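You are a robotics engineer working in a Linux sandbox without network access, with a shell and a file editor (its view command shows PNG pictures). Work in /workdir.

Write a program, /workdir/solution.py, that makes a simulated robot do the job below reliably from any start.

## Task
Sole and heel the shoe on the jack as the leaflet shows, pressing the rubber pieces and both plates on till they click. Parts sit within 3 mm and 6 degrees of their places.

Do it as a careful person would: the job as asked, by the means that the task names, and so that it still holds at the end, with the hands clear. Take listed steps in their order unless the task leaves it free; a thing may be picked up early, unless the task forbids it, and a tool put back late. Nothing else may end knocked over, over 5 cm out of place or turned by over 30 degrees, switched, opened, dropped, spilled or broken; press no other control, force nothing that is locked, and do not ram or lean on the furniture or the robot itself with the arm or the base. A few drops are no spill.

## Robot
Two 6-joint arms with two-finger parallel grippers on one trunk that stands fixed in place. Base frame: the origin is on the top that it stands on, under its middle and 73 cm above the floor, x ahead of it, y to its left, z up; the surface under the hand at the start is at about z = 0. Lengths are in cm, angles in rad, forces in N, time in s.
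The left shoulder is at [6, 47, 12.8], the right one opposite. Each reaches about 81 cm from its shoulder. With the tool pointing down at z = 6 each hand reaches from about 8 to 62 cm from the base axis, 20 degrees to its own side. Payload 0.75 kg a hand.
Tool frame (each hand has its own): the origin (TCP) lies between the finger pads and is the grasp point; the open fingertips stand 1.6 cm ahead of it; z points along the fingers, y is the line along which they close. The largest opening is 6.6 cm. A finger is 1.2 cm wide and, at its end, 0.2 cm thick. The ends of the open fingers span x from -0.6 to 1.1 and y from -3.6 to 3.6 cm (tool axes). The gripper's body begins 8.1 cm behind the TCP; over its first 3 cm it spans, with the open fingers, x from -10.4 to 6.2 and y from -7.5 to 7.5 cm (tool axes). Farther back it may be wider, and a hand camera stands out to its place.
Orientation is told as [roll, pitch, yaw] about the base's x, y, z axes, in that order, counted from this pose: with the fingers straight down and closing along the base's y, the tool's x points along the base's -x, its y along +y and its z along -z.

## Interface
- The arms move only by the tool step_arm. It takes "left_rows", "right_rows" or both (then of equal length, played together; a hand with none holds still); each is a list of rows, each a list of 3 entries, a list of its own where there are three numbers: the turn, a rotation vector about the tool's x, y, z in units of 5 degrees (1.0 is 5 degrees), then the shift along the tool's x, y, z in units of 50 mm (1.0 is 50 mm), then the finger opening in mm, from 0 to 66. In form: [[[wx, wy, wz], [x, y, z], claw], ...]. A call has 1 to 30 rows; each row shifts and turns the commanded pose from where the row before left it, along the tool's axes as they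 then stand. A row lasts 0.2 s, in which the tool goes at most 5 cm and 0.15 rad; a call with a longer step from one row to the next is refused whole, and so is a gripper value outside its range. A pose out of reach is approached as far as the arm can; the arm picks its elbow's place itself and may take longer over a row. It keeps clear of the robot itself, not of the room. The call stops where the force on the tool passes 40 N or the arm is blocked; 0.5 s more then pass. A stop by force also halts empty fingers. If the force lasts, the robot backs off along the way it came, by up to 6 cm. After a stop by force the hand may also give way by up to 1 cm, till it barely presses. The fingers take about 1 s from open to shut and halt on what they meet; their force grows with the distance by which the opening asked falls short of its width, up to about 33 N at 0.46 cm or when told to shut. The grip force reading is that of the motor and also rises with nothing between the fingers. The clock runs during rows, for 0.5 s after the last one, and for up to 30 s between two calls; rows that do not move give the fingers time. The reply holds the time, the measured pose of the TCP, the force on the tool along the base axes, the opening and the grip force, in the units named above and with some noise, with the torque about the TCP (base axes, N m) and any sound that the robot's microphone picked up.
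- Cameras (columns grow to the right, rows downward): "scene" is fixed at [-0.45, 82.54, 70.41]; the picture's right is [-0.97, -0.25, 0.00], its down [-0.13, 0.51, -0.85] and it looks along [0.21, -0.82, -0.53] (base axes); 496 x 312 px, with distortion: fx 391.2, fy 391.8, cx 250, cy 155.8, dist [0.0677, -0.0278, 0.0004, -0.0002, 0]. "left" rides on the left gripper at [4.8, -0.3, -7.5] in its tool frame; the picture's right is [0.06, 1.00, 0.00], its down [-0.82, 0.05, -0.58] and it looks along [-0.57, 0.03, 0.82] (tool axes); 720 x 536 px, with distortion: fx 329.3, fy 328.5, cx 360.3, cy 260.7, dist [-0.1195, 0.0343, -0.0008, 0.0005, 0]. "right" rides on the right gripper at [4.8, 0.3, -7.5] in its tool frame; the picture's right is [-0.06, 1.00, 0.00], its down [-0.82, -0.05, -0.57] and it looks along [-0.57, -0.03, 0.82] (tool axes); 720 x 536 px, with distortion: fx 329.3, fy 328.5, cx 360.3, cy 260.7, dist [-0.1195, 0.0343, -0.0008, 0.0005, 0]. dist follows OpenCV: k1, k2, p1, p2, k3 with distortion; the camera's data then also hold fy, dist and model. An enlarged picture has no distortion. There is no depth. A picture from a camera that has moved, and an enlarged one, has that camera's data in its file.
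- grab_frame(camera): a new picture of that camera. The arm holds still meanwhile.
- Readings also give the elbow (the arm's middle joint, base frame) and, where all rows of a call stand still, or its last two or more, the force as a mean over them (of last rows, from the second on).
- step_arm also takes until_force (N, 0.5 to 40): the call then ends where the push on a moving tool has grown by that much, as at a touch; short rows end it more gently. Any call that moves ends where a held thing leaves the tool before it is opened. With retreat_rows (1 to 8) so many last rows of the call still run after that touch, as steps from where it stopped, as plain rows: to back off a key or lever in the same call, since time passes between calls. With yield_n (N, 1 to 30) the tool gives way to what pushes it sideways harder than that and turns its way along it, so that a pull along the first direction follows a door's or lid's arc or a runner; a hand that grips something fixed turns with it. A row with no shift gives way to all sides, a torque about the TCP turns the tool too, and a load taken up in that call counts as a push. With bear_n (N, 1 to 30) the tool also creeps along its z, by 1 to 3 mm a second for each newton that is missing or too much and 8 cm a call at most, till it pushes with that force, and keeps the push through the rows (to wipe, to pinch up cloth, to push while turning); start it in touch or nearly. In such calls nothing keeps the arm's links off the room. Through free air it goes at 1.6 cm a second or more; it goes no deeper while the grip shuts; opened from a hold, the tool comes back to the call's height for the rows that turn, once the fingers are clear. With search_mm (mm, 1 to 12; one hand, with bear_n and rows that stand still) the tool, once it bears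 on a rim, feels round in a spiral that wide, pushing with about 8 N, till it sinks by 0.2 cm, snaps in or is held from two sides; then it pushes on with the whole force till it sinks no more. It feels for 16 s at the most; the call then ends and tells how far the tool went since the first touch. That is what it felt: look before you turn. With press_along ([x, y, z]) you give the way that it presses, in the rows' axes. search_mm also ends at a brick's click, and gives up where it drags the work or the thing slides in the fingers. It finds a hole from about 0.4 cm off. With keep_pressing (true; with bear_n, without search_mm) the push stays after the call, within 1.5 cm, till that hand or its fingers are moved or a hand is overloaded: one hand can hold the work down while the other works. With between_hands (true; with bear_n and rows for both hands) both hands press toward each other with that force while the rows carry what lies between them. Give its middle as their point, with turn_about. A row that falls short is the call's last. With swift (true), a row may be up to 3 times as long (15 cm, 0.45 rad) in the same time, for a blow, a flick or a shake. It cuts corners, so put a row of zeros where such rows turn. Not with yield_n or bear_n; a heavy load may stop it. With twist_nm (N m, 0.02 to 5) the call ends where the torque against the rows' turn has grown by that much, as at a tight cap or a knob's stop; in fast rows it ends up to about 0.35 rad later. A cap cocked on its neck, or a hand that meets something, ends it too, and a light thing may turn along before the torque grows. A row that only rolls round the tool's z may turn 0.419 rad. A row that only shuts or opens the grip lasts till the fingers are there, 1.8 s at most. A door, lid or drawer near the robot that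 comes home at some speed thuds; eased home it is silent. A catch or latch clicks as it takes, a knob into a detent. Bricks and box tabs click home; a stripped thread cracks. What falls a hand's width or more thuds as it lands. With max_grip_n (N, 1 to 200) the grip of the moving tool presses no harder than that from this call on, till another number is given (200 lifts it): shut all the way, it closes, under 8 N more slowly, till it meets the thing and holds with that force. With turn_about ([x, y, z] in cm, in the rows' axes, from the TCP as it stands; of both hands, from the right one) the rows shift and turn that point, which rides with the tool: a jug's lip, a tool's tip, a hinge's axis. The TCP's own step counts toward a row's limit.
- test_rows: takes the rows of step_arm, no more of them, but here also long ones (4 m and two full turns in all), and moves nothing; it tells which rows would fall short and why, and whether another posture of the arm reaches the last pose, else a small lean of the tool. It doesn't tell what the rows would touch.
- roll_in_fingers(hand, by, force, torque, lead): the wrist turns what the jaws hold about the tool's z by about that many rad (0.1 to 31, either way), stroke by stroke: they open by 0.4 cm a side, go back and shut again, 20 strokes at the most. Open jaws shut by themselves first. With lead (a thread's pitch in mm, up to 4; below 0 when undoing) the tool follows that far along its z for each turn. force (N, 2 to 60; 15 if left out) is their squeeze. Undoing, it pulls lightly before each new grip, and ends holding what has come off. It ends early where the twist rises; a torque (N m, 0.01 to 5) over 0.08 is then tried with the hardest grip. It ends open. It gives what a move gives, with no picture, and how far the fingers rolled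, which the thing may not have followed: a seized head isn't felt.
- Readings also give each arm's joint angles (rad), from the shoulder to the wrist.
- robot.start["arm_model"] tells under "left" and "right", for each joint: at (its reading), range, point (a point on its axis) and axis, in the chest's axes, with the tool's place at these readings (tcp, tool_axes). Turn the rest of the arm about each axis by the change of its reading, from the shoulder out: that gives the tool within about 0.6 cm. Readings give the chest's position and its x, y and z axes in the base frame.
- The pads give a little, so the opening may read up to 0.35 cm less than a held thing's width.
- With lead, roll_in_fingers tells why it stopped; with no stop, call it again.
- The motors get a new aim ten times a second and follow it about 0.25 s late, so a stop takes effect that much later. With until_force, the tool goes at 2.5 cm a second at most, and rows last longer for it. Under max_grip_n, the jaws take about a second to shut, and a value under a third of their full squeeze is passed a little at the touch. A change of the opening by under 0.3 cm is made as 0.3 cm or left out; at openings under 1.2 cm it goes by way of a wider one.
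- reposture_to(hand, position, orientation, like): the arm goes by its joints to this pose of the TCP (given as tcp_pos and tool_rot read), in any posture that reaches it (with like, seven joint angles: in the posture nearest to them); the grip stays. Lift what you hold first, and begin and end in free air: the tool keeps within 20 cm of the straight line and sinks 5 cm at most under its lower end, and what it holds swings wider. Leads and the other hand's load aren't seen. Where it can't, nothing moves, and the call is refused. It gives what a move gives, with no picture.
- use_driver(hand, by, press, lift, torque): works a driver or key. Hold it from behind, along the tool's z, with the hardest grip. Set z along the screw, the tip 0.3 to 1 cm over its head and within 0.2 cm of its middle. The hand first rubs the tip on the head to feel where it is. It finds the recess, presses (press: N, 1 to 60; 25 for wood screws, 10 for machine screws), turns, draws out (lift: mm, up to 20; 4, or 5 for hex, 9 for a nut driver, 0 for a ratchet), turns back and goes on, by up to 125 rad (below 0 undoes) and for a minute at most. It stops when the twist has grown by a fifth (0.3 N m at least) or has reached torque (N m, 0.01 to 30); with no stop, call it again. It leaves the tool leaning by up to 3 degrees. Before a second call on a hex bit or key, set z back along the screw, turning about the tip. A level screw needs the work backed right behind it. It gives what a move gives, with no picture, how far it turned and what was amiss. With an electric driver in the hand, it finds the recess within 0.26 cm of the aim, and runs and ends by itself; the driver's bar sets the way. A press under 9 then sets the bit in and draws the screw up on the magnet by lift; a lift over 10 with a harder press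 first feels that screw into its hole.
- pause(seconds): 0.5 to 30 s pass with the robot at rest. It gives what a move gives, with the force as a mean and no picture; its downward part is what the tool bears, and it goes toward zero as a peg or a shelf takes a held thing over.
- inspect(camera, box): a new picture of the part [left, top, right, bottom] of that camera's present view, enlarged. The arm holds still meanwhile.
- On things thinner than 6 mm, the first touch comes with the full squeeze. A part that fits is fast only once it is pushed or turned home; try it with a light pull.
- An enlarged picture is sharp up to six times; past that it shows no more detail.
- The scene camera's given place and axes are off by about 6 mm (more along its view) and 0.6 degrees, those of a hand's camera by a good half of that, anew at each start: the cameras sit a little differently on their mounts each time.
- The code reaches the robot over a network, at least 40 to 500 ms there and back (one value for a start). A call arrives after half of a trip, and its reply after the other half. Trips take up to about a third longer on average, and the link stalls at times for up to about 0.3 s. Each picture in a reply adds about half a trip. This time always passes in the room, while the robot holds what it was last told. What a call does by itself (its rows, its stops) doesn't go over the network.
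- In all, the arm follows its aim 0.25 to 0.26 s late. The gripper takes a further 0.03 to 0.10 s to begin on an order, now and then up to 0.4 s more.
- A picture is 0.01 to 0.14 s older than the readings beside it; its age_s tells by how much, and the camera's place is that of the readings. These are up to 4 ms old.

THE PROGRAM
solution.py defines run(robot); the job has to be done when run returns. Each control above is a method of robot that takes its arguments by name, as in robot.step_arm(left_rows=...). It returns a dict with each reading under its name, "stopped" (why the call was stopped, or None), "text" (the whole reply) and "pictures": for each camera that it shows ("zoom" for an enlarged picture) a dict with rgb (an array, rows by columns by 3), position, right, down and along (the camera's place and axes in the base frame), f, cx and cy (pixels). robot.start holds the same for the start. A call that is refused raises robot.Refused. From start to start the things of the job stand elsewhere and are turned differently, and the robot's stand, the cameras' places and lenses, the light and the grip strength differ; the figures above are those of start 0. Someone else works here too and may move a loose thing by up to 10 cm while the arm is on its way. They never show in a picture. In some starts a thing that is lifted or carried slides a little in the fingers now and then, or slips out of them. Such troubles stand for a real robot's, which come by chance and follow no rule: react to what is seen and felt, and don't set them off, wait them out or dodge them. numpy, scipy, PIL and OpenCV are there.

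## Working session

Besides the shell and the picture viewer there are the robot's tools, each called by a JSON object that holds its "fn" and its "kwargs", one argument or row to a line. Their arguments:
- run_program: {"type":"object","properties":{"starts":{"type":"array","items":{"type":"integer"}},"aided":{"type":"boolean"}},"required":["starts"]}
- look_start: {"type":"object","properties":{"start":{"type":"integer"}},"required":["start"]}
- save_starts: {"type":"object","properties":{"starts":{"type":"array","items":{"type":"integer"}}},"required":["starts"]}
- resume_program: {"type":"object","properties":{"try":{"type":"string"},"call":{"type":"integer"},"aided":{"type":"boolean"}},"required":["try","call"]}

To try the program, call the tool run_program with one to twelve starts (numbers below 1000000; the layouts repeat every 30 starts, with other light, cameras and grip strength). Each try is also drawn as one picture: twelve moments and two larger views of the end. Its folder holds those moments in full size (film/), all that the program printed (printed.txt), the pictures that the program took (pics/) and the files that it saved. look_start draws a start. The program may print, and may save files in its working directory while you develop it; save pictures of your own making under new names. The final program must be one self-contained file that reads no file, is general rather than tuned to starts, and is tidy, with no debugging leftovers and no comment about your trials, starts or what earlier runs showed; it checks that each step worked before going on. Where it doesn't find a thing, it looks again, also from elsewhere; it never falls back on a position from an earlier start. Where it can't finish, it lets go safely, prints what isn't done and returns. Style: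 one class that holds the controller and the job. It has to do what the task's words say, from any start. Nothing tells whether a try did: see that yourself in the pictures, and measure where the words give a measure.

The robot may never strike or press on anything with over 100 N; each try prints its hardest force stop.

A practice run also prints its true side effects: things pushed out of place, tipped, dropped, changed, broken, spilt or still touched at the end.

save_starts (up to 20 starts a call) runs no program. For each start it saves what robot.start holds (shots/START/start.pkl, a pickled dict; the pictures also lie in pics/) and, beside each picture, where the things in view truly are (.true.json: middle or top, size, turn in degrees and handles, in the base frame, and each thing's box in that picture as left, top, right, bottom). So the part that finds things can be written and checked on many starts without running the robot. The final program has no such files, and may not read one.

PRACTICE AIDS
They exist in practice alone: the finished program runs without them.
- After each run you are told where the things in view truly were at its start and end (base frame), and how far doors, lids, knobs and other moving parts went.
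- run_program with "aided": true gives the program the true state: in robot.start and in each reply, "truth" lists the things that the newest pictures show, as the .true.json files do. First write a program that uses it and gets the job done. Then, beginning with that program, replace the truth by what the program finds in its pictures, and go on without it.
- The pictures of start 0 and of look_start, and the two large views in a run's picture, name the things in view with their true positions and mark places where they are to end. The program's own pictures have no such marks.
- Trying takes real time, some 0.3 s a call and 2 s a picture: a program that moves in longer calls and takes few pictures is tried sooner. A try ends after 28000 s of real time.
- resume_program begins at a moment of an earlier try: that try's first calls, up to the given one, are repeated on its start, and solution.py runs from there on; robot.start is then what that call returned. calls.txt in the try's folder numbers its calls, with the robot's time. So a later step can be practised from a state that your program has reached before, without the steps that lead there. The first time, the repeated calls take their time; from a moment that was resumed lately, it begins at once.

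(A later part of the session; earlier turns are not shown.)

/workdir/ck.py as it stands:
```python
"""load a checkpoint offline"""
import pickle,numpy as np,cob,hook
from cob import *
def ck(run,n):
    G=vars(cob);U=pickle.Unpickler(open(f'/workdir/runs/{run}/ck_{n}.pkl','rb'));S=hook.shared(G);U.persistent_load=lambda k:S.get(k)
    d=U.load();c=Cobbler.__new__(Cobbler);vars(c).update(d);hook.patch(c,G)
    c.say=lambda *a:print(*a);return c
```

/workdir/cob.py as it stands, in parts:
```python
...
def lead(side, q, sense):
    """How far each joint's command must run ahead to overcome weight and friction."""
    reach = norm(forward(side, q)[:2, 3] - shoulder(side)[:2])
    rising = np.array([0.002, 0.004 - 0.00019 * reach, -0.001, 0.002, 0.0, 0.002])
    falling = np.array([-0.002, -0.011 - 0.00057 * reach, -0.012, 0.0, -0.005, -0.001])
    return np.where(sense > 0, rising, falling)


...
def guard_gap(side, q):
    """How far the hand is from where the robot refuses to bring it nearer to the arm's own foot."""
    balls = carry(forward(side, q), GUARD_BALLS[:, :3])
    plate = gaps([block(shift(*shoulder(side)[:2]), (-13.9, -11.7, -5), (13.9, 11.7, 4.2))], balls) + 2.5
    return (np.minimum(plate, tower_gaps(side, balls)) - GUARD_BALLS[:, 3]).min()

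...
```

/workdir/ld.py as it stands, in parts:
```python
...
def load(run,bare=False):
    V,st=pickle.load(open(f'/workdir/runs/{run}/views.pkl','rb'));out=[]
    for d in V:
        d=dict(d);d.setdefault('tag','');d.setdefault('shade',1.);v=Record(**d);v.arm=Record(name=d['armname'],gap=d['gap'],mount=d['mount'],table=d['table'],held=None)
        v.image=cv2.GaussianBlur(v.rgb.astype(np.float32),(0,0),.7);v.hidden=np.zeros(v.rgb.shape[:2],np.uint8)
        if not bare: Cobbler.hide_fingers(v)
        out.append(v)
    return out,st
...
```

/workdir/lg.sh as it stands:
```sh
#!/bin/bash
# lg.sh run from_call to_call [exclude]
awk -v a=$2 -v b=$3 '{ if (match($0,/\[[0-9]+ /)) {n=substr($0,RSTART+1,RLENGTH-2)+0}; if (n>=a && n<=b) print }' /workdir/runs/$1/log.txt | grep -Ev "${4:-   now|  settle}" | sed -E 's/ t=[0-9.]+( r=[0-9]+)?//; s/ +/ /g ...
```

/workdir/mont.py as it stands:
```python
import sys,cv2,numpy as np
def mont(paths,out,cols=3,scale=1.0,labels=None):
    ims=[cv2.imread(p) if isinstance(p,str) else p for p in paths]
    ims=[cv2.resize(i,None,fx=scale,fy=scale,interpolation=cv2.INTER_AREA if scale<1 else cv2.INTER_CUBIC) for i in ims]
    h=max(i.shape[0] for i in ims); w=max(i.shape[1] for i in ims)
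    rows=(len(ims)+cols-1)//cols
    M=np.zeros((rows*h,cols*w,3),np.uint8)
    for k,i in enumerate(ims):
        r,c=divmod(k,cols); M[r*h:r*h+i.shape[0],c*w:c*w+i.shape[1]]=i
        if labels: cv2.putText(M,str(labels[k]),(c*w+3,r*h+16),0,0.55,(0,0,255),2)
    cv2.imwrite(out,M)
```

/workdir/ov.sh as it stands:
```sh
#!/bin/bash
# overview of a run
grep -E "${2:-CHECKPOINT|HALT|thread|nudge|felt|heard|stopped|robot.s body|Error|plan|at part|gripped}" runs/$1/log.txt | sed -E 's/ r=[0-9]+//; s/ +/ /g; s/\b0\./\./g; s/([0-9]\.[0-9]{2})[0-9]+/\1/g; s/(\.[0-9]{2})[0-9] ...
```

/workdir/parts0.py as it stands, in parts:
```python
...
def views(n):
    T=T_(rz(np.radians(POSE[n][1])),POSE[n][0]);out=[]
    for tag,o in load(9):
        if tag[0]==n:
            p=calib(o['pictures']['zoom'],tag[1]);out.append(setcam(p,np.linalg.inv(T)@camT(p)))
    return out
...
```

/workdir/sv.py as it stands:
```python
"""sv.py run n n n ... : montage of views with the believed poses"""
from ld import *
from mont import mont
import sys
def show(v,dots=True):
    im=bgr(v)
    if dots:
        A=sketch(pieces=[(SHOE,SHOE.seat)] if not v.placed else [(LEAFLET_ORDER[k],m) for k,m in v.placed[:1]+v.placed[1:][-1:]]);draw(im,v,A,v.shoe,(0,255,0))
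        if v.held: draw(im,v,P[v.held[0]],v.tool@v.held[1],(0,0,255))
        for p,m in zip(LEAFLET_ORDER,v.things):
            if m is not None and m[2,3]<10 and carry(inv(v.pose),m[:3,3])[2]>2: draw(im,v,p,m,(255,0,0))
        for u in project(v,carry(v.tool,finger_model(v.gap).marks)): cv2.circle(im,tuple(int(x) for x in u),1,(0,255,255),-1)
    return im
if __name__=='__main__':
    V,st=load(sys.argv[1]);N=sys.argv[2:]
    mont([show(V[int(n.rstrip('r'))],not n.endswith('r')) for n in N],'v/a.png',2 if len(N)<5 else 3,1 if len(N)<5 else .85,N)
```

```bash
cd /workdir && python sv.py 035_start30 78 79 80 84 && cp v/a.png v/b.png && python sv.py 035_start48 23 24 28 29; ./lg.sh 035_start30 355 364 "route" | cut -c1-150; ./ov.sh 035_start30 "examine|at part|gripped" 120 | awk -F'[][ ]' '$2+0>=460' | head -24
```

```text
[355] examine 79 rubber heel piece merit .64 sup .76 seen 1.00 [ 21.266 -42.71 1.817] slant .2
[355] settle [ .003 .004 . -.001 -.043 -.537] [-1. 1. 1. -1. -1. -1.]
[356] settle [ .003 .003 -.003 -.01 -.017 -.121] [-1. 1. 1. -1. -1. -1.]
[357] lower [-.001 . -.001 .031 -.034 -.052] [2.3 .1 4.2]
[358] settle [-.005 .005 .008 -.016 -.48 -.02 ] [-1. -1. 1. -1. -1. -1.]
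[359] settle [-. .015 .009 -.099 -.361 -.051] [-1. -1. 1. -1. 1. -1.]
[360] settle [ .002 .013 .009 -.097 -.348 -.059] [-1. -1. 1. -1. 1. -1.]
[361] settle [ .001 .013 .007 -.103 -.366 -.067] [-1. -1. 1. -1. 1. -1.]
[362] lower [ .002 .015 .004 -.147 -.659 -.518] [ 6.6 10.9 .4]
[362] at part ground 1.19 [ .002 .015 .004 -.089 -.354 -.066] [ 6.6 10.9 .4]
[364] gripped .0 6.164 [ .005 -.009 .002 .284 .006 -.154] [ 1.7 .6 -4.6]
[364] HALT the fingers missed the rubber heel piece
[463 t=916] examine 91 brass heel plate merit .66 sup .81 seen .90 [31.12 -41.98 1.74] slant 3.5
[465 t=918] examine 92 brass heel plate merit .86 sup .88 seen 1.00 [31.00 -41.97 1.88] slant .9
[467 t=921] examine 93 brass heel plate merit .83 sup .84 seen .91 [30.94 -41.96 1.94] slant 1.2
[476 t=934] at part ground 1.03 [-.03 .05 .01 -1.29 -.70 -.29] [-10.9 -2.7 33.6]
[478 t=936] gripped .0 2.62 [-.00 .01 . -.31 -.14 .11] [.1 -2.1 7.6]
[484 t=944] examine 94 brass heel plate merit .89 sup .90 seen 1.00 [32.40 -39.87 2.01] slant .7
[486 t=946] examine 95 brass heel plate merit .93 sup .95 seen .95 [32.56 -39.80 1.57] slant 3.0
[488 t=953] examine 96 brass heel plate merit .89 sup .91 seen 1.00 [32.44 -39.84 1.76] slant 5.5
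[490 t=955] examine 97 brass heel plate merit .61 sup .84 seen .93 [32.46 -39.85 1.78] slant 3.8
[492 t=959] examine 98 brass heel plate merit .89 sup .90 seen .84 [32.43 -39.85 1.75] slant 2.3
[499 t=968] examine 99 brass heel plate merit .89 sup .89 seen .85 [32.40 -39.86 1.72] slant 2.4
[508 t=982] at part ground 1.09 [-.03 .06 .01 -1.46 -.79 -.31] [1.9 -2. -2.8]
[510 t=984] gripped .0 2.62 [-.00 .00 -.00 -.17 -.12 -.09] [-6.1 -3.5 3.]
[516 t=996] examine 100 brass heel plate merit .78 sup .79 seen 1.00 [32.49 -39.68 1.79] slant .5
[518 t=997] examine 101 brass heel plate merit .81 sup .82 seen 1.00 [32.34 -39.74 1.86] slant .5
[520 t=999] examine 102 brass heel plate merit .78 sup .80 seen .99 [32.56 -39.76 1.78] slant .6
[527 t=1009] examine 103 brass heel plate merit .57 sup .58 seen 1.00 [32.10 -39.2 1.30] slant 28.4
[536 t=1023] at part ground 1.07 [-.03 .04 .01 -.83 -.86 -.49] [-9.1 -.9 22.4]
[538 t=1025] gripped .0 2.62 [-.00 -.00 -.00 -.04 -.20 .20] [-3.9 -6.9 3.3]
[544 t=1033] examine 104 brass heel plate merit .53 sup .55 seen 1.00 [33.46 -38.42 1.48] slant 27.8
[546 t=1036] examine 105 brass heel plate merit .82 sup .89 seen 1.00 [33.46 -38.72 1.40] slant 27.6
[548 t=1044] examine 106 brass heel plate merit .87 sup .89 seen 1.00 [33.57 -38.84 1.29] slant 28.9
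[550 t=1046] examine 107 brass heel plate merit .85 sup .86 seen 1.00 [33.57 -38.77 1.38] slant 26.2
[552 t=1050] examine 108 brass heel plate merit .83 sup .83 seen .86 [33.53 -38.82 1.33] slant 31.2
```

View /workdir/v/b.png

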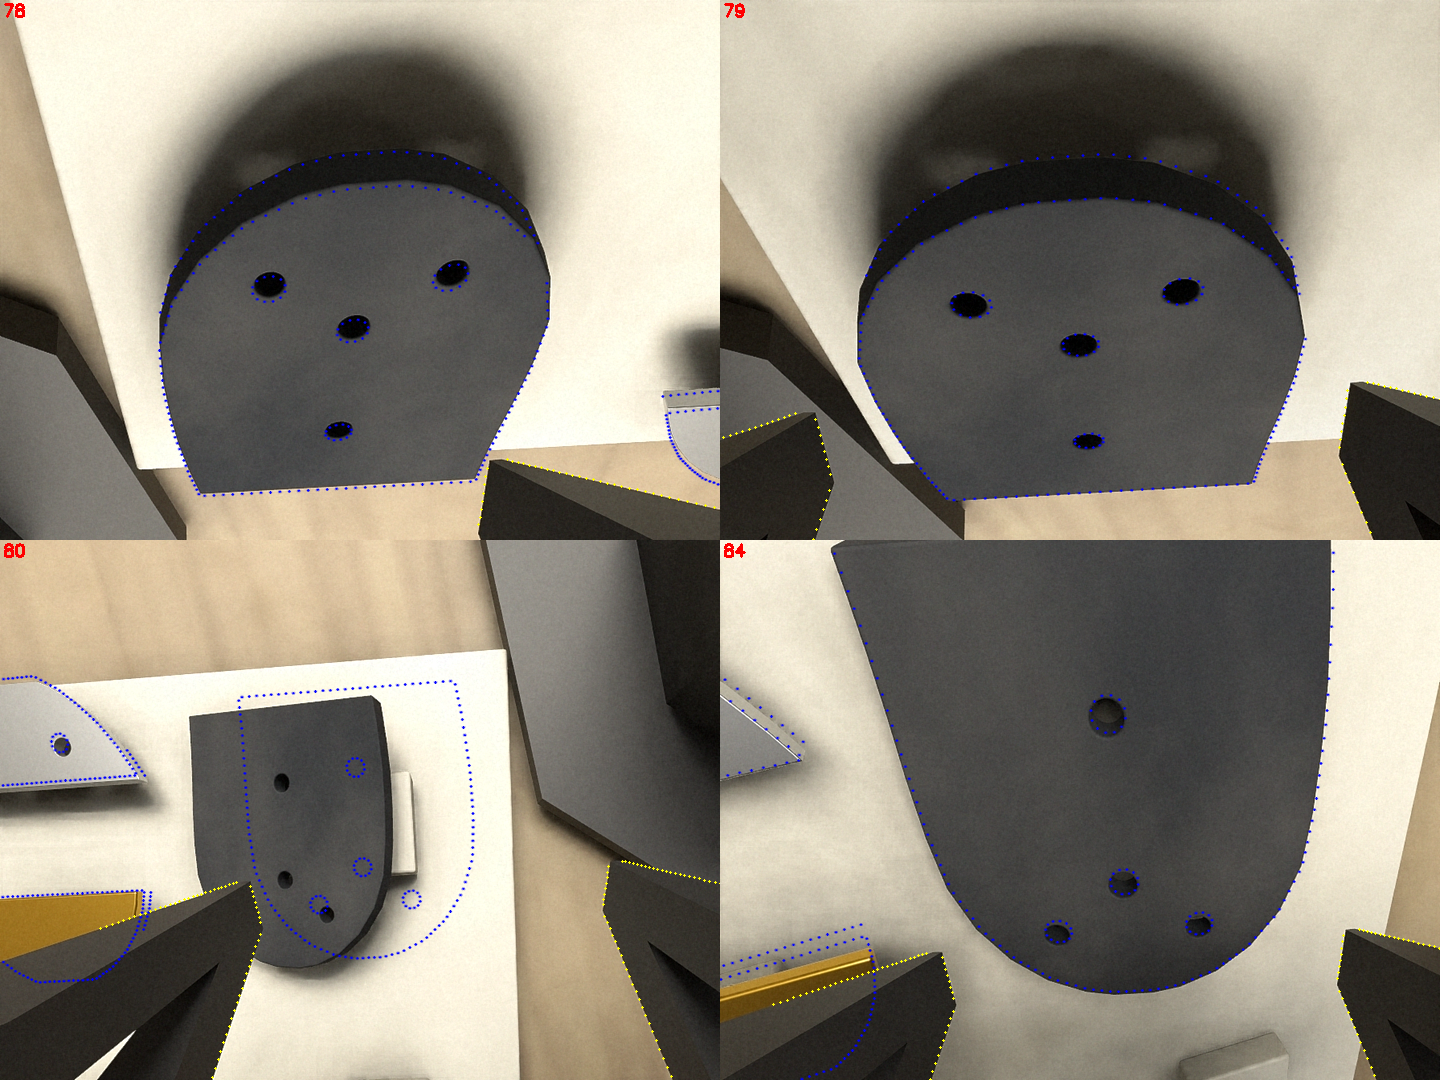

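View /workdir/v/a.png

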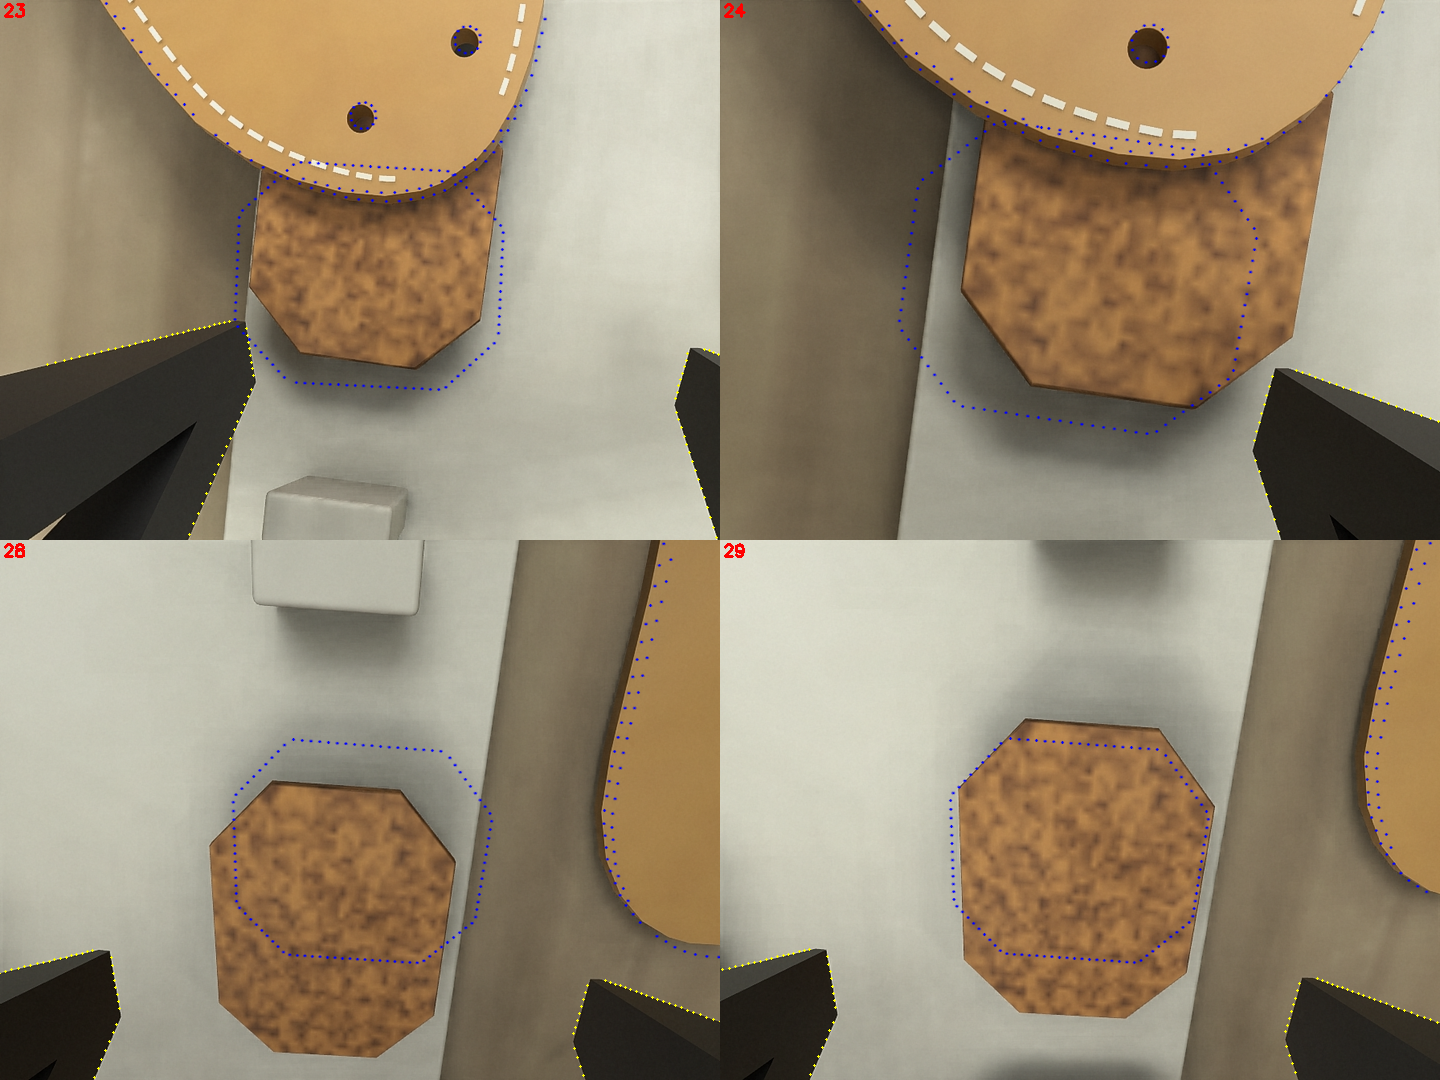

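```bash
cd /workdir && ./lg.sh 035_start30 463 478 "route" | cut -c1-170; ./lg.sh 035_start30 492 510 "route" | cut -c1-170;  sed -n 466,477p runs/035_start30/calls.txt | cut -c1-260; python sv.py 035_start30 92 93 94 98
```

```text
[463] examine 91 brass heel plate merit .66 sup .81 seen .90 [ 31.12 -41.986 1.748] slant 3.5
[465] examine 92 brass heel plate merit .86 sup .88 seen 1.00 [ 31.001 -41.977 1.881] slant .9
[467] examine 93 brass heel plate merit .83 sup .84 seen .91 [ 30.949 -41.962 1.946] slant 1.2
[467] settle [-.031 .04 .007 -1.07 -.559 -.308] [ 1. 1. 1. 1. -1. -1.]
[468] settle [-.033 .04 .01 -1.103 -.699 -. ] [ 1. 1. 1. -1. 1. 1.]
[469] settle [-.029 .031 .014 -.918 -.63 .318] [-1. 1. 1. -1. 1. 1.]
[470] settle [-.026 .032 .016 -.91 -.569 .407] [-1. -1. 1. -1. 1. 1.]
[471] settle [-.025 .033 .013 -.889 -.538 .42 ] [-1. -1. 1. -1. 1. -1.]
[472] settle [-.026 .03 .004 -.827 -.534 .425] [-1. -1. 1. -1. 1. 1.]
[473] settle [-.024 .032 .016 -.823 -.542 .407] [-1. -1. 1. -1. 1. 1.]
[474] settle [-.024 .035 .017 -.789 -.535 .4 ] [-1. -1. 1. -1. 1. -1.]
[475] settle [-.023 .036 .009 -.793 -.513 .39 ] [-1. -1. -1. -1. 1. -1.]
[476] lower [-.033 .058 .014 -1.313 -.713 -.842] [-10.9 -2.7 33.6]
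[476] at part ground 1.03 [-.033 .058 .014 -1.299 -.706 -.292] [-10.9 -2.7 33.6]
[478] gripped .0 2.629 [-.004 .014 . -.314 -.147 .111] [ .1 -2.1 7.6]
[478] HALT the fingers missed the brass heel plate
[492] examine 98 brass heel plate merit .89 sup .90 seen .84 [ 32.436 -39.853 1.757] slant 2.3
[492] settle [-.045 .049 .018 -1.225 -.836 -.727] [-1. 1. 1. 1. -1. -1.]
[493] settle [-.037 .055 .028 -1.046 -.719 .04 ] [ 1. 1. 1. 1. 1. -1.]
[494] settle [-.033 .077 .036 -1.027 -.607 .15 ] [ 1. -1. 1. 1. 1. -1.]
[495] settle [-.032 .105 .03 -1.094 -.599 .185] [ 1. -1. 1. 1. 1. -1.]
[496] lower [-.034 .045 .019 -1.196 -.863 -.077] [-6.3 -3.4 .6]
[499] examine 99 brass heel plate merit .89 sup .89 seen .85 [ 32.405 -39.861 1.729] slant 2.4
[499] felt -.173
[499] settle [-.04 .049 .014 -1.323 -.752 -.982] [-1. -1. -1. 1. 1. -1.]
[500] settle [-.044 .063 .018 -.958 -.654 -.486] [ 1. -1. 1. 1. 1. -1.]
[501] settle [-.028 .066 .016 -.933 -.591 .273] [ 1. 1. 1. 1. 1. -1.]
[502] settle [-.026 .092 .018 -1.146 -.586 .292] [ 1. -1. 1. 1. 1. -1.]
[503] settle [-.03 .114 .019 -1.157 -.724 .318] [ 1. -1. 1. 1. 1. -1.]
[504] settle [-.03 .135 .016 -1.25 -.709 .427] [ 1. -1. 1. 1. 1. -1.]
[505] settle [-.029 .149 .021 -1.366 -.568 .528] [-1. -1. 1. 1. 1. -1.]
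[506] settle [-.033 .167 .019 -1.458 -.678 .577] [-1. -1. 1. 1. -1. -1.]
[507] settle [-.041 .185 .011 -1.601 -.8 .725] [-1. -1. 1. 1. -1. -1.]
[508] lower [-.037 .061 .014 -1.456 -.802 -.345] [ 1.9 -2. -2.8]
[508] at part ground 1.09 [-.037 .061 .014 -1.469 -.799 -.318] [ 1.9 -2. -2.8]
[510] gripped .0 2.629 [-.001 .009 -.006 -.175 -.12 -.091] [-6.1 -3.5 3. ]
[510] HALT the fingers missed the brass heel plate
466 921.0 s step_arm
467 921.1 s inspect
468 922.6 s step_arm
469 923.9 s step_arm
470 925.1 s step_arm
471 926.3 s step_arm
472 927.5 s step_arm
473 928.7 s step_arm
474 929.9 s step_arm
475 931.1 s step_arm
476 933.6 s step_arm
477 934.4 s step_arm
```

View /workdir/v/a.png

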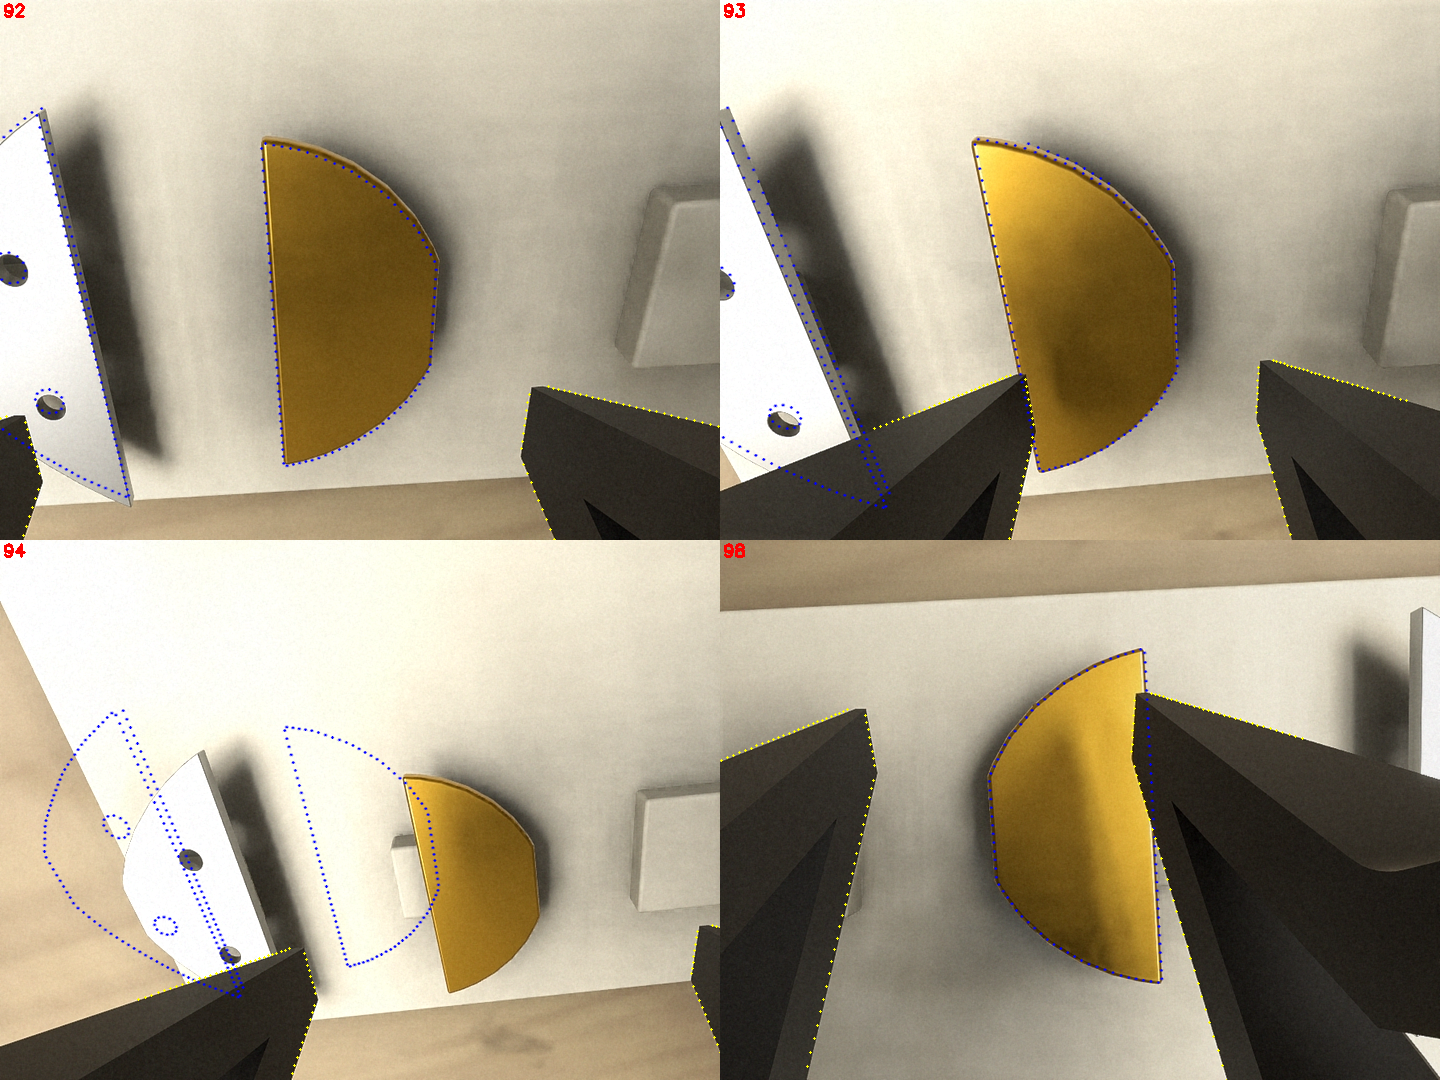

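```bash
cd /workdir && ./lg.sh 035_start30 364 462 "route|examine|hold |shoe |pins" | cut -c1-120 | awk '/settle/{ if(p=="s") {last=$0; next}; p="s"; print; next} {if(last!="")print last; last=""; p=""; print}' | head -70; python - <<'E'
import pickle
s=pickle.load(open('shots/0/start.pkl','rb'));print(s['text'][-700:])
E
grep -h "step_arm\|reposture" runs/035_start30/log.txt | cut -c1-220 | head
```

```text
[364] gripped .0 6.164 [ .005 -.009 .002 .284 .006 -.154] [ 1.7 .6 -4.6]
[364] HALT the fingers missed the rubber heel piece
[368] plan rubber heel piece right cost 2.08 tilt 28 [.859 . .381] w 6.16 ('via', array([ 13., -28., .]), False)
[372] plan rubber heel piece right cost .64 tilt 14 [.224 . .269] w 6.16 
[378] settle [ .003 -.002 .002 .061 -.171 -.666] [ 1. 1. 1. 1. -1. 1.]
[386] settle [ .034 .009 -.005 .119 -.426 -.173] [-1. 1. 1. -1. -1. -1.]
[387] lower [ . .015 -.006 -.321 -.314 -.322] [-.9 .2 3.8]
[388] lower [ . .015 -.004 -.321 -.309 -.282] [.1 .3 5.8]
[389] settle [-.001 .016 -.004 -.278 -.418 -.36 ] [-1. -1. 1. -1. 1. -1.]
[392] settle [ .043 .022 -.004 .122 -.357 -.06 ] [-1. 1. 1. -1. -1. 1.]
[393] lower [ . .009 -.008 .048 -.384 -.27 ] [-10.4 1.6 5.7]
[393] at part ground .10 [ . .009 -.008 .064 -.387 .033] [-10.4 1.6 5.7]
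[395] gripped 5.56 6.164 [-. -. -.002 -.023 -.103 . ] [-.1 .6 -.6]
[402] settle [ .005 .006 .003 -.598 -.693 .107] [-1. -1. 1. 1. -1. -1.]
[408] settle [ .044 -.014 -.009 -.266 -.531 -2.311] [ 1. -1. 1. 1. 1. 1.]
[409] lower [-.026 .017 -.007 -.424 -.837 -1.218] [ 8. 19. 3.9]
[409] settle [-.026 .017 -.007 -.416 -.822 -.212] [ 1. -1. 1. 1. -1. -1.]
[415] settle [-.018 .019 -. -.347 -.537 -1.994] [ 1. -1. 1. -1. -1. 1.]
[416] lower [-.025 .017 -.001 -.503 -.748 -1.255] [ 3.1 8.3 -.9]
[416] settle [-.025 .017 -.001 -.494 -.734 -.249] [-1. -1. 1. 1. -1. -1.]
[422] settle [-.022 .019 . -.43 -.513 -2.185] [-1. -1. 1. 1. -1. 1.]
[423] lower [-.026 .018 -.001 -.515 -.722 -1.283] [ 7.9 17.1 3.5]
[424] thread [.5 . ] miss 14.6 entry .58 oh -.13 [-.303 .498 1.236 -.315 .502 .985] [ 7.9 17.1 3.5]
[428] settle [-.024 .015 -.001 -.372 -.726 -1.396] [-1. -1. 1. 1. -1. -1.]
[434] settle [ .085 -.032 -.011 -.454 -.796 -.602] [1. 1. 1. 1. 1. 1.]
[435] lower [-.054 .024 -. -.977 -2.392 -1.878] [10.3 23.1 7.3]
[435] settle [-.054 .024 -. -.966 -2.366 -.856] [ 1. -1. 1. 1. -1. -1.]
[441] settle [ .016 -.006 -.001 -.141 -.239 -.182] [-1. -1. 1. 1. -1. 1.]
[442] lower [-.016 .007 .004 -.148 -.309 -.252] [ 6.6 16.1 3.4]
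[443] thread [ .1 -.1] miss 4.8 entry .58 oh -.13 [-.211 .054 .148 -.211 .044 .105] [ 6.6 16.1 3.4]
[447] poise left cost .76 [ .238 . -.971]
[450] seat 90 rubber heel piece sup .83 merit .78 colour .84
[450] lies [ .006 -.005 -.009 -.042 .268 . ] astray .30
[452] settle [ .001 -. .005 -.021 .025 -.182] [ 1. -1. 1. 1. -1. -1.]
[453] press .2 [-.005 -.004 .004 .055 .008 -.08 ] [ 9. -13. 5.6]
[454] press .600 [-.007 -.007 .003 .08 -.024 -.131] [ 2.4 -2.1 13.9]
[455] press 1.000 [-.012 -.011 -. .085 -.022 -.132] [ 3.9 -3.9 19. ]
[456] press 1.400 [-.019 -.014 . .108 -.022 -.134] [ 2.5 -2.4 21.5]
[457] press 1.800 [-.028 -.019 .002 .126 -.025 -.136] [ 2.6 -1.4 25. ]
 [458] step_arm ['heard: snap']
[458] press 2.200 [-.034 -.024 .006 .142 -.005 -.227] [ 1.7 .5 28.7]
[460] CHECKPOINT 460 brass heel plate
[460] plan brass heel plate right cost 1.54 tilt 0 [ . -. .1] w 2.63 ('via', array([ 13. , -12. , .4]), False)
time: 0.0
left_tcp_pos: [30.05, 46.98, 32.57]
left_tool_rot: [0.002, 0.008, -0.005]
left_wrist_force: [-0.4, 0.9, 0.0]
left_ft_torque: [-0.03, -0.02, -0.01]
left_opening: 6.6
left_grasp_force: 0.0
left_joint angles: [0.002, -0.337, 0.0, 1.587, -0.002, 1.901, -0.005]
left_elbow: [1.7, 47.03, 43.12]
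right_tcp_pos: [27.23, -22.69, 31.8]
right_tool_rot: [-0.009, 0.005, 0.002]
right_wrist_force: [0.0, -1.2, 0.6]
right_ft_torque: [0.0, 0.0, -0.04]
right_opening: 6.6
right_grasp_force: 0.0
right_joint angles: [0.853, -0.073, 0.0, 1.353, 0.0, 1.873, 0.85]
right_elbow: [8.51, -44.2, 43.2]
chest position: [-0.01, -0.01, 12.79]
chest axes: [[1.0, -0.0004, 0.0], [0.0004, 1.0, 0.0], [0.0, 0.0, 1.0]]
   [140 t=411.4] step_arm ['stopped in row 4 (left hand): the held thing left the tool; the commanded pose is now the measured one']
   [458 t=905.0] step_arm ['heard: snap']
   [649 t=1192.0] step_arm ['heard: snap']
```

```bash
cd /workdir && grep -rh "joints allow" runs/*/log.txt runs/*/printed.txt 2>/dev/null | sed -E 's/[0-9.-]+/N/g' | cut -c1-330 | sort | uniq -c | sort -rn | head -5; grep -rh "step_arm \[\|reposture_to \[" runs/*/log.txt | sed -E 's/[0-9.-]+/N/g' | cut -c1-330 | sort | uniq -c | sort -rn | head -20; nproc; ls runs/035_start30 | head -30
```

```text
     23    [N t=N] step_arm ["left joints allow a turn about the tool's z of: [N, N]"]
     20    [N t=N] step_arm ["right joints allow a turn about the tool's z of: [N, N]"]
      1 right joints allow a turn about the tool's z of: [N, N]
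    674    [N t=N] step_arm ['stops so far: N, the hardest at N N']
     13    [N t=N] step_arm ['heard: snap']
      9    [N t=N] step_arm ["right hand out of reach, approached as far as the arm can: row N (row N: the arm would meet the robot's body; short by N cm and N rad)"]
      5    [N t=N] step_arm ['stopped in row N (left hand): the held thing left the tool; the commanded pose is now the measured one']
      4    [N t=N] step_arm ['heard: thud', 'stopped in row N (right hand): the held thing left the tool; the commanded pose is now the measured one']
      3    [N t=N] step_arm ['heard: snap', 'stops so far: N, the hardest at N N']
      2    [N t=N] step_arm ['stopped in row N (right hand): the held thing left the tool; the commanded pose is now the measured one']
      2    [N t=N] step_arm ['heard: thud']
      2    [N t=N] step_arm ['heard: thud', 'stopped in row N (left hand): the held thing left the tool; the commanded pose is now the measured one']
      1    [N t=N] step_arm ['stops so far: N, the hardest at N N', 'stopped in row N (right hand): the force on the tool passed its limit at N N (the readings are from after the stop); the commanded pose is now the measured one']
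      1    [N t=N] step_arm ['heard: pop']
      1    [N t=N] step_arm ["right hand out of reach, approached as far as the arm can: row N (row N: the arm would meet the robot's body; short by N cm and N rad)", 'stops so far: N, the hardest at N N']
      1    [N t=N] reposture_to ['stops so far: N, the hardest at N N']
2
calls.txt
ck_123.pkl
ck_202.pkl
ck_242.pkl
ck_284.pkl
ck_318.pkl
ck_348.pkl
ck_44.pkl
ck_460.pkl
ck_584.pkl
ck_588.pkl
ck_651.pkl
ck_71.pkl
ck_737.pkl
ck_739.pkl
ck_75.pkl
film
film.png
log.txt
pics
printed.txt
solution.py
views.pkl
```

```bash
cd /workdir && cat > t.py <<'E'
from ck import *
np.set_printoptions(precision=3,suppress=True)
for run,ns in (('035_start30',(202,242,284,318,348,460,584,588,651,737)),('035_start48',(162,223,404,485,584,807,989))):
  for n in ns:
    c=ck(run,n);a=c.right
    print(n,'q',a.q,'aim-q',None if a.aim is None else 1e3*(a.aim-a.q).round(3),'lead',(1e3*lead(1,a.q,a.sense)).round(),'trim',(1e3*np.where(a.sense>0,*a.trim)).round())
V=pickle.load(open('runs/035_start30/views.pkl','rb'))
V=V[0] if isinstance(V,tuple) else V
print(type(V))
for v in V[77:84]: print(v['call'],v['q'],guard_gap(1,v['q']))
E
python t.py 2>&1 | cut -c1-200
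```

```text
202 q [ 0.002 -0.464  1.611  0.     1.85  -0.518] aim-q [ -3. -10.  -9.   3.   6.   1.] lead [ -2. -24.  -1.   2.   0.   2.] trim [-4.  2.  2.  3.  3. -4.]
242 q [ 1.127  0.449  1.096  0.096  1.285 -0.482] aim-q [  3. -44. -29. -10.   9.  12.] lead [ -2. -42. -12.   0.   0.   2.] trim [  4.  -2. -15.  -9.   8.   8.]
284 q [ 1.145  0.548  0.88   0.04   1.503 -0.438] aim-q [  3.  -1. -36.  -7.  12.  13.] lead [ -2.  -6. -12.   2.   0.   2.] trim [  4.   3. -15.  -9.  11.   9.]
318 q [ 1.133  0.44   1.091  0.094  1.285 -0.501] aim-q [  1. -15. -29. -10.  12.   6.] lead [  2.  -6. -12.   0.   0.   2.] trim [ -1.  -9. -15.  -8.  10.   4.]
348 q [ 1.133  0.436  1.068  0.091  1.319 -0.476] aim-q [  1.  -9. -32.  -5.  15.   6.] lead [  2.  -6. -12.   0.   0.   2.] trim [ -1.  -3. -15.  -6.  13.   5.]
460 q [-0.045 -0.49   1.669  0.063  1.815 -0.433] aim-q [ 38.  19. -55. -46.  50.  25.] lead [ -2. -23.  -1.   2.   0.   2.] trim [ 15.  15. -15. -15.  15.  14.]
584 q [ 0.84   0.108  2.424 -1.182  0.915 -1.403] aim-q [ -6. -24.  19.  26.  17. -51.] lead [-2. -2. -1.  0. -5. -1.] trim [-12. -15.  15.  15.  15. -15.]
588 q [ 0.834  0.019  2.389 -1.114  0.963 -1.491] aim-q [ -8. -47.  12.  26.  25. -60.] lead [ -2. -29. -12.   2.   0.  -1.] trim [ -7. -15.  15.  15.  15. -15.]
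651 q [ 1.009  0.18   1.424  0.045  1.48  -1.365] aim-q [ -9. -21. -20.  11.  45.  -2.] lead [  2. -35. -12.   0.   0.   2.] trim [-9. 14. -2. 10. 15. -3.]
737 q [ 0.216 -0.272  2.375 -0.126  0.813 -2.632] aim-q [-20. -13. -20. -24.  64. -12.] lead [  2.  -1. -12.   0.   0.   2.] trim [-15. -13.  -7. -15.  15.  -9.]
162 q [-0.005 -0.466  1.581  0.002  1.854  0.225] aim-q [-1. -4. -6. -0. -4.  1.] lead [ -2. -24. -12.   0.  -5.  -1.] trim [ 0.  3. -4. -2. -2.  1.]
223 q [1.089 0.489 1.066 0.305 1.161 2.667] aim-q [ -2. -45. -21.   1.  10.  -0.] lead [ -2. -44. -12.   0.   0.   2.] trim [-0. -2. -8.  1.  8. -1.]
404 q [-0.003 -0.471  1.599  0.002  1.868  2.772] aim-q [-1. -1. -8. -1. -3.  0.] lead [ -2. -23.  -1.   0.   0.   2.] trim [-3.  7. -2. -1.  5. -1.]
485 q [ 0.003 -0.475  1.616  0.005  1.852  2.653] aim-q [ -9.  -1. -17.   3.   6.  -8.] lead [ -2. -23.  -1.   0.   0.   2.] trim [-11.  10.  -6.   4.   7.  -9.]
584 q [-0.005 -0.49   1.606  0.007  1.845  1.11 ] aim-q [ -4.  10. -20.  -3.   3.  -5.] lead [ -2. -23. -12.   2.   0.  -1.] trim [ -5.  12. -13.   0.   5.  -8.]
807 q [ 1.096  0.3    1.225 -0.04   1.574  1.127] aim-q [ -3.  -8. -15.  -0.   3.  -2.] lead [  2.  -5. -12.   2.   0.  -1.] trim [-5. -3. -3. -2.  3. -2.]
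989 q [-0.12  -0.157  2.313  0.047  0.96   0.918] aim-q [  0. -30.  -5.  -5.  -4.   2.] lead [ -2. -26. -12.   2.   0.  -1.] trim [ 1. -5.  6. -8. -5.  4.]
<class 'list'>
351 [ 0.724 -0.079  2.33  -0.422  1.384  2.634] 4.983710918712982
353 [ 0.873 -0.15   2.417 -0.351  1.41   2.742] 1.6736363702886328
355 [ 0.789 -0.07   2.436 -0.41   1.302  2.717] 2.323384644329068
370 [ 0.853 -0.265  2.442 -0.33   1.363 -0.433] 2.015939949583797
372 [ 0.698 -0.195  2.367 -0.387  1.328 -0.562] 4.884432937527435
374 [-0.084 -0.389  2.482  0.201  1.26  -1.487] 1.829133748323561
376 [-0.124 -0.215  2.382  0.202  1.213 -1.541] 4.73165758949665
```

```bash
cd /workdir && grep -B1 -A1 reposture runs/035_start48/calls.txt | head -8; ./lg.sh 035_start48 236 404 "route|examine|settle|pins|shoe |lower" | cut -c1-135 | grep -v "hold .* sup \.[89]" | head -70
```

```text
1 1.0 s reposture_to
2 4.7 s step_arm
3 5.6 s reposture_to
4 8.9 s step_arm
[236] gripped 6.05 6.164 [ .001 -.002 .001 .027 -.015 .019] [-.6 -3. 6.4]
[250] thread [. .] miss 1.8 entry 1.58 oh .40 [ .035 -.097 1.416 .034 -.088 1.395] [ 6.3 10.9 2.7]
[257] thread [-.017 .086] miss .9 entry 1.58 oh .41 [-.246 .151 1.673 -.246 .14 1.672] [ 5.1 9.8 14.6]
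[266] thread [.083 .033] miss .4 entry 1.58 oh .41 [-.039 .122 1.663 -.039 .109 1.66 ] [-.2 -1.4 7.9]
[272] thread [ .062 -.044] miss .9 entry 1.58 oh .41 [ .098 -.089 1.149 .098 -.087 1.145] [2. 3.5 4.6]
[278] seat 67 brown heel lift sup .90 merit .63 colour .31
[278] lies [ .006 -.005 -.001 -.163 -.08 .117] astray .23
[278] CHECKPOINT 278 tan heel lift
[278] plan tan heel lift right cost .48 tilt 28 [.121 . .331] w 6.16 
[295] at part ground 1.13 [ .001 .001 -.005 -.098 -.204 .499] [ 2.2 -.7 5.7]
[296] gripped 6.05 6.164 [ . .002 .005 -.026 -.002 .019] [ 3.8 -1.9 10.2]
[313] thread [. .] miss 1.2 entry 1.08 oh .38 [-.05 .104 .716 -.05 .101 .696] [ 9.7 18.6 6.4]
[319] seat 75 tan heel lift sup .89 merit .88 colour .96
[319] lies [ .003 .323 -.003 -.046 -.116 .601] astray 1.58
[319] HALT the tan heel lift does not sit
[323] plan tan heel lift left cost .16 tilt 7 [.642 . .16 ] w 6.16 
[338] at part ground 15.35 [ .002 -.004 -.002 .131 .073 .559] [ 11.6 -13.5 2.9]
[339] gripped 6.02 6.164 [-. .001 -. -.002 -.02 -.009] [ 8.4 -9.6 1.4]
[351] thread [. .] miss .4 entry 1.08 oh .36 [.009 .023 .576 .009 .022 .585] [ 5.4 -5.9 14.9]
 [354] step_arm ['heard: thud']
[357] seat 83 tan heel lift sup .91 merit .44 colour .09
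[357] HALT the tan heel lift is not in its seat
[363] assign tan heel lift .85 [42.363 7.621 .021] 5
[363] plan tan heel lift left cost .50 tilt 14 [.756 . .219] w 6.16 
[374] at part ground .21 [ .004 .002 -.004 -.036 .078 .101] [-2.5 2.2 9.7]
[376] gripped 6.02 6.164 [ . . -. -.048 -.03 -.001] [-5.9 5.2 4.3]
[379] hold 89 sup .75 seen .88 [ .002 -.003 .003 -.057 -.008 .009] None
[382] hold 90 sup .74 seen .88 [ . -. .001 .003 .002 .004] None
[390] hold 91 sup .76 seen .88 [-. -. -. -.001 -.001 .002] None
[390] thread [. .] miss 1.5 entry 1.08 oh .01 [.06 .105 .973 .06 .103 1.004] [-2.4 3.5 6.7]
[394] hold 92 sup .74 seen .88 [ . .001 -. . .002 -.001] None
[398] hold 93 sup .72 seen .88 [ .002 .001 .002 .001 -. -.001] None
[398] thread [-.03 -.092] miss .9 entry 1.08 oh .01 [-.071 -.051 .474 -.071 -.048 .487] [-1.4 .9 1.2]
[404] seat 94 tan heel lift sup .74 merit .74 colour .96
[404] lies [-.007 .008 -. -.037 .09 . ] astray .11
[404] CHECKPOINT 404 rubber heel piece
```

```bash
cd /workdir && ./lg.sh 035_start48 584 807 "route|examine|settle|pins|lower" | cut -c1-150 | awk '/\] hold/{h=$0; next} /\] shoe/{s=$0; next} /thread/{print; if(n++%4==0){print "    " h; print "    " s}; next} {print}' | head -70
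```

```text
[584] CHECKPOINT 584 rubber grip pad
[587] HALT the rubber grip pad is not where it was
[591] assign rubber grip pad .98 [36.464 18.256 1.792] 1
[591] plan rubber grip pad left cost .43 tilt 28 [ .234 -. .331] w 5.38 
[599] at part ground 1.14 [ .002 -.002 -. .074 .195 .142] [ 2.1 -.8 5.3]
[600] gripped 4.68 5.38 [ . . .002 .06 -.01 .099] [-.6 -1.6 3.5]
[609] HALT the shoe was not seen
[617] plan rubber grip pad left cost .51 tilt 28 [.234 . .331] w 5.38 
[633] at part ground 1.03 [ .001 .001 .006 -.097 .133 .117] [ 2.3 -.9 6.1]
[634] gripped 4.51 5.38 [-.004 .001 -.005 .057 -.088 .094] [.3 2.1 5.9]
[652] thread [.5 . ] miss 1.0 entry .45 oh .53 [ .306 .032 2.382 -.315 .062 .183] [ 4.5 -10.6 2.6]
    [652] hold 147 sup .70 seen .50 [ .001 .57 .001 .238 -.008 -.718] None
    [647] shoe 146 sup .56 seen .20 [-.001 -. -. .001 .028 .049]
[672] thread [ .1 -.024] miss 1.0 entry .45 oh .47 [.058 .028 .722 .058 .009 .732] [-3.3 5.9 16.1]
[682] thread [ .571 -.033] miss .7 entry .45 oh .28 [ .735 -.04 .522 .732 -.024 .647] [.5 .8 8.6]
[696] thread [-.029 -.017] miss 1.2 entry .45 oh .28 [.115 .085 .387 .115 .082 .425] [1.4 .1 6.9]
[704] thread [ .373 -.059] miss .7 entry .45 oh .41 [ .498 -.08 .4 .497 -.051 .464] [ .4 -.2 6.7]
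    [704] hold 158 sup .93 seen .57 [ . -.002 . -.045 .001 .008] None
    [702] shoe 157 sup .83 seen .33 [-.001 -. . -.007 -.021 -.01 ]
[730] thread [-.146 -.026] miss 3.0 entry .45 oh .44 [-.277 -.179 1.082 -.277 -.216 1.152] [-.3 . 15.8]
[739] plan rubber grip pad left cost .61 tilt 21 [-.902 . .276] w 5.38 
[748] at part ground 1.14 [ .001 .002 -.003 -.078 -.019 -.172] [ 2.4 -1.7 4.2]
[749] gripped 4.82 5.38 [-.002 -.005 .004 .058 -.08 .189] [ 1.3 -.9 3.9]
[764] thread [.5 . ] miss 1.1 entry .45 oh -.11 [.604 .01 .322 .604 .006 .354] [ 8.6 -18.2 6.8]
[772] thread [-.052 -.004] miss 1.0 entry .45 oh -.04 [-.035 -.023 .477 -.035 -.023 .51 ] [ 6.9 -13.4 5.6]
[779] thread [.046 .048] miss .9 entry .45 oh -.01 [.105 .188 .444 .103 .194 .32 ] [ 4.3 -7.2 14.5]
    [779] hold 170 sup .54 seen .85 [-. .037 -.002 .012 .005 -.03 ] [.434 .466]
    [776] shoe 169 sup .92 seen .39 [-.002 -. .001 -.02 -.017 .014]
[787] thread [ .034 -.068] miss 1.0 entry .45 oh -.02 [ .119 -.04 .104 .119 -.047 .127] [ 3.2 -5.8 10.8]
[791] poise right cost .68 [-.001 .118 -.993]
[794] seat 173 rubber grip pad sup .75 merit .58 colour .43
[794] lies [ .007 .001 .002 -.006 -.016 -.032] astray .06
[801] press .2 [ .005 .001 -. .029 .007 .073] [. 3.3 9.6]
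[802] press .600 [ .013 -.005 .003 .067 .044 .055] [ 2.9 6. 17.8]
[803] press 1.000 [ .02 -.008 .004 .085 .055 .046] [ 3.4 5. 21.8]
[804] press 1.400 [ .025 -.011 .005 .094 .076 .037] [ 1.5 4.1 23.4]
 [805] step_arm ['heard: snap']
[805] press 1.800 [ .033 -.017 .006 .077 .052 -.063] [-3.2 -3.9 20.4]
[807] CHECKPOINT 807 steel toe plate
```

```bash
cd /workdir && ./lg.sh 035_start48 584 660 "route|examine|settle|lower" | grep -E "hold|shoe" | cut -c1-110; ./lg.sh 035_start48 313 319 "route|examine" | cut -c1-130;  ./lg.sh 035_start48 351 357 "route|examine" | cut -c1-130; python sv.py 035_start48 74 75 82 139 146 147
```

```text
[603] hold 135 sup .80 seen .82 [-.003 -.008 -.004 .061 .01 -.005] None
[603] shoe 135 sup .25 seen .46 [ . -. .008 -.182 .015 -.045]
[605] hold 136 sup .80 seen .83 [-.002 .001 -.001 -.003 . .003] None
[605] shoe 136 sup .10 seen .50 [ . -. .007 .058 -.16 -.041]
[607] hold 137 sup .79 seen .82 [-.002 -.001 -.001 .002 .001 . ] None
[607] shoe 137 sup .41 seen .55 [ . . -. -.151 .145 .108]
[609] hold 138 sup .84 seen .82 [-.001 -.001 . .001 -.002 -.001] None
[609] shoe 138 sup .19 seen .36 [-. -. .005 -.057 -.296 -. ]
[609] HALT the shoe was not seen
[637] hold 142 sup .70 seen .82 [ .005 -.011 -.01 -.205 .001 -.004] None
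[637] shoe 142 sup .33 seen .65 [-. -.001 -.02 -.183 -.204 -.366]
[639] hold 143 sup .67 seen .81 [ .001 .002 . .003 . -.012] None
[639] shoe 143 sup .25 seen .47 [ . -. -.01 -.179 -.061 -.014]
[641] hold 144 sup .68 seen .81 [ . .001 -.001 .003 -.001 -.007] None
[641] shoe 144 sup .21 seen .53 [ . -. .003 .245 -.006 -.272]
[643] hold 145 sup .66 seen .82 [-. -.001 -. -.004 .006 .006] None
[643] shoe 145 sup .58 seen .23 [ . -. -.014 -.043 -.232 -.464]
[647] hold 146 sup .63 seen .83 [ .001 .003 -.001 .006 .001 -.026] None
[647] shoe 146 sup .56 seen .20 [-.001 -. -. .001 .028 .049]
[652] hold 147 sup .70 seen .50 [ .001 .57 .001 .238 -.008 -.718] None
[656] hold 148 sup .68 seen .56 [-. -.017 . -.079 -. -.004] [ 1.549 -.649]
[656] shoe 148 sup .54 seen .84 [-. -. . -.013 .018 .001]
[313] hold 74 sup .89 seen .86 [-. .001 -. .001 -. -. ] None
[313] thread [. .] miss 1.2 entry 1.08 oh .38 [-.05 .104 .716 -.05 .101 .696] [ 9.7 18.6 6.4]
[314] lower [-.004 .001 -.002 .072 .07 -.296] [-2.8 -7.3 2.1]
[319] seat 75 tan heel lift sup .89 merit .88 colour .96
[319] shoe 75 sup .00 seen .00 [ .001 -. . -.001 -.002 .007]
[319] lies [ .003 .323 -.003 -.046 -.116 .601] astray 1.58
[319] HALT the tan heel lift does not sit
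[351] hold 82 sup .94 seen .86 [ .001 -.001 -.001 -.025 .001 .01 ] None
[351] thread [. .] miss .4 entry 1.08 oh .36 [.009 .023 .576 .009 .022 .585] [ 5.4 -5.9 14.9]
[352] lower [ .004 .001 . -.024 .018 -.232] [ 2.2 -5.2 14.3]
 [354] step_arm ['heard: thud']
[357] seat 83 tan heel lift sup .91 merit .44 colour .09
[357] HALT the tan heel lift is not in its seat
```

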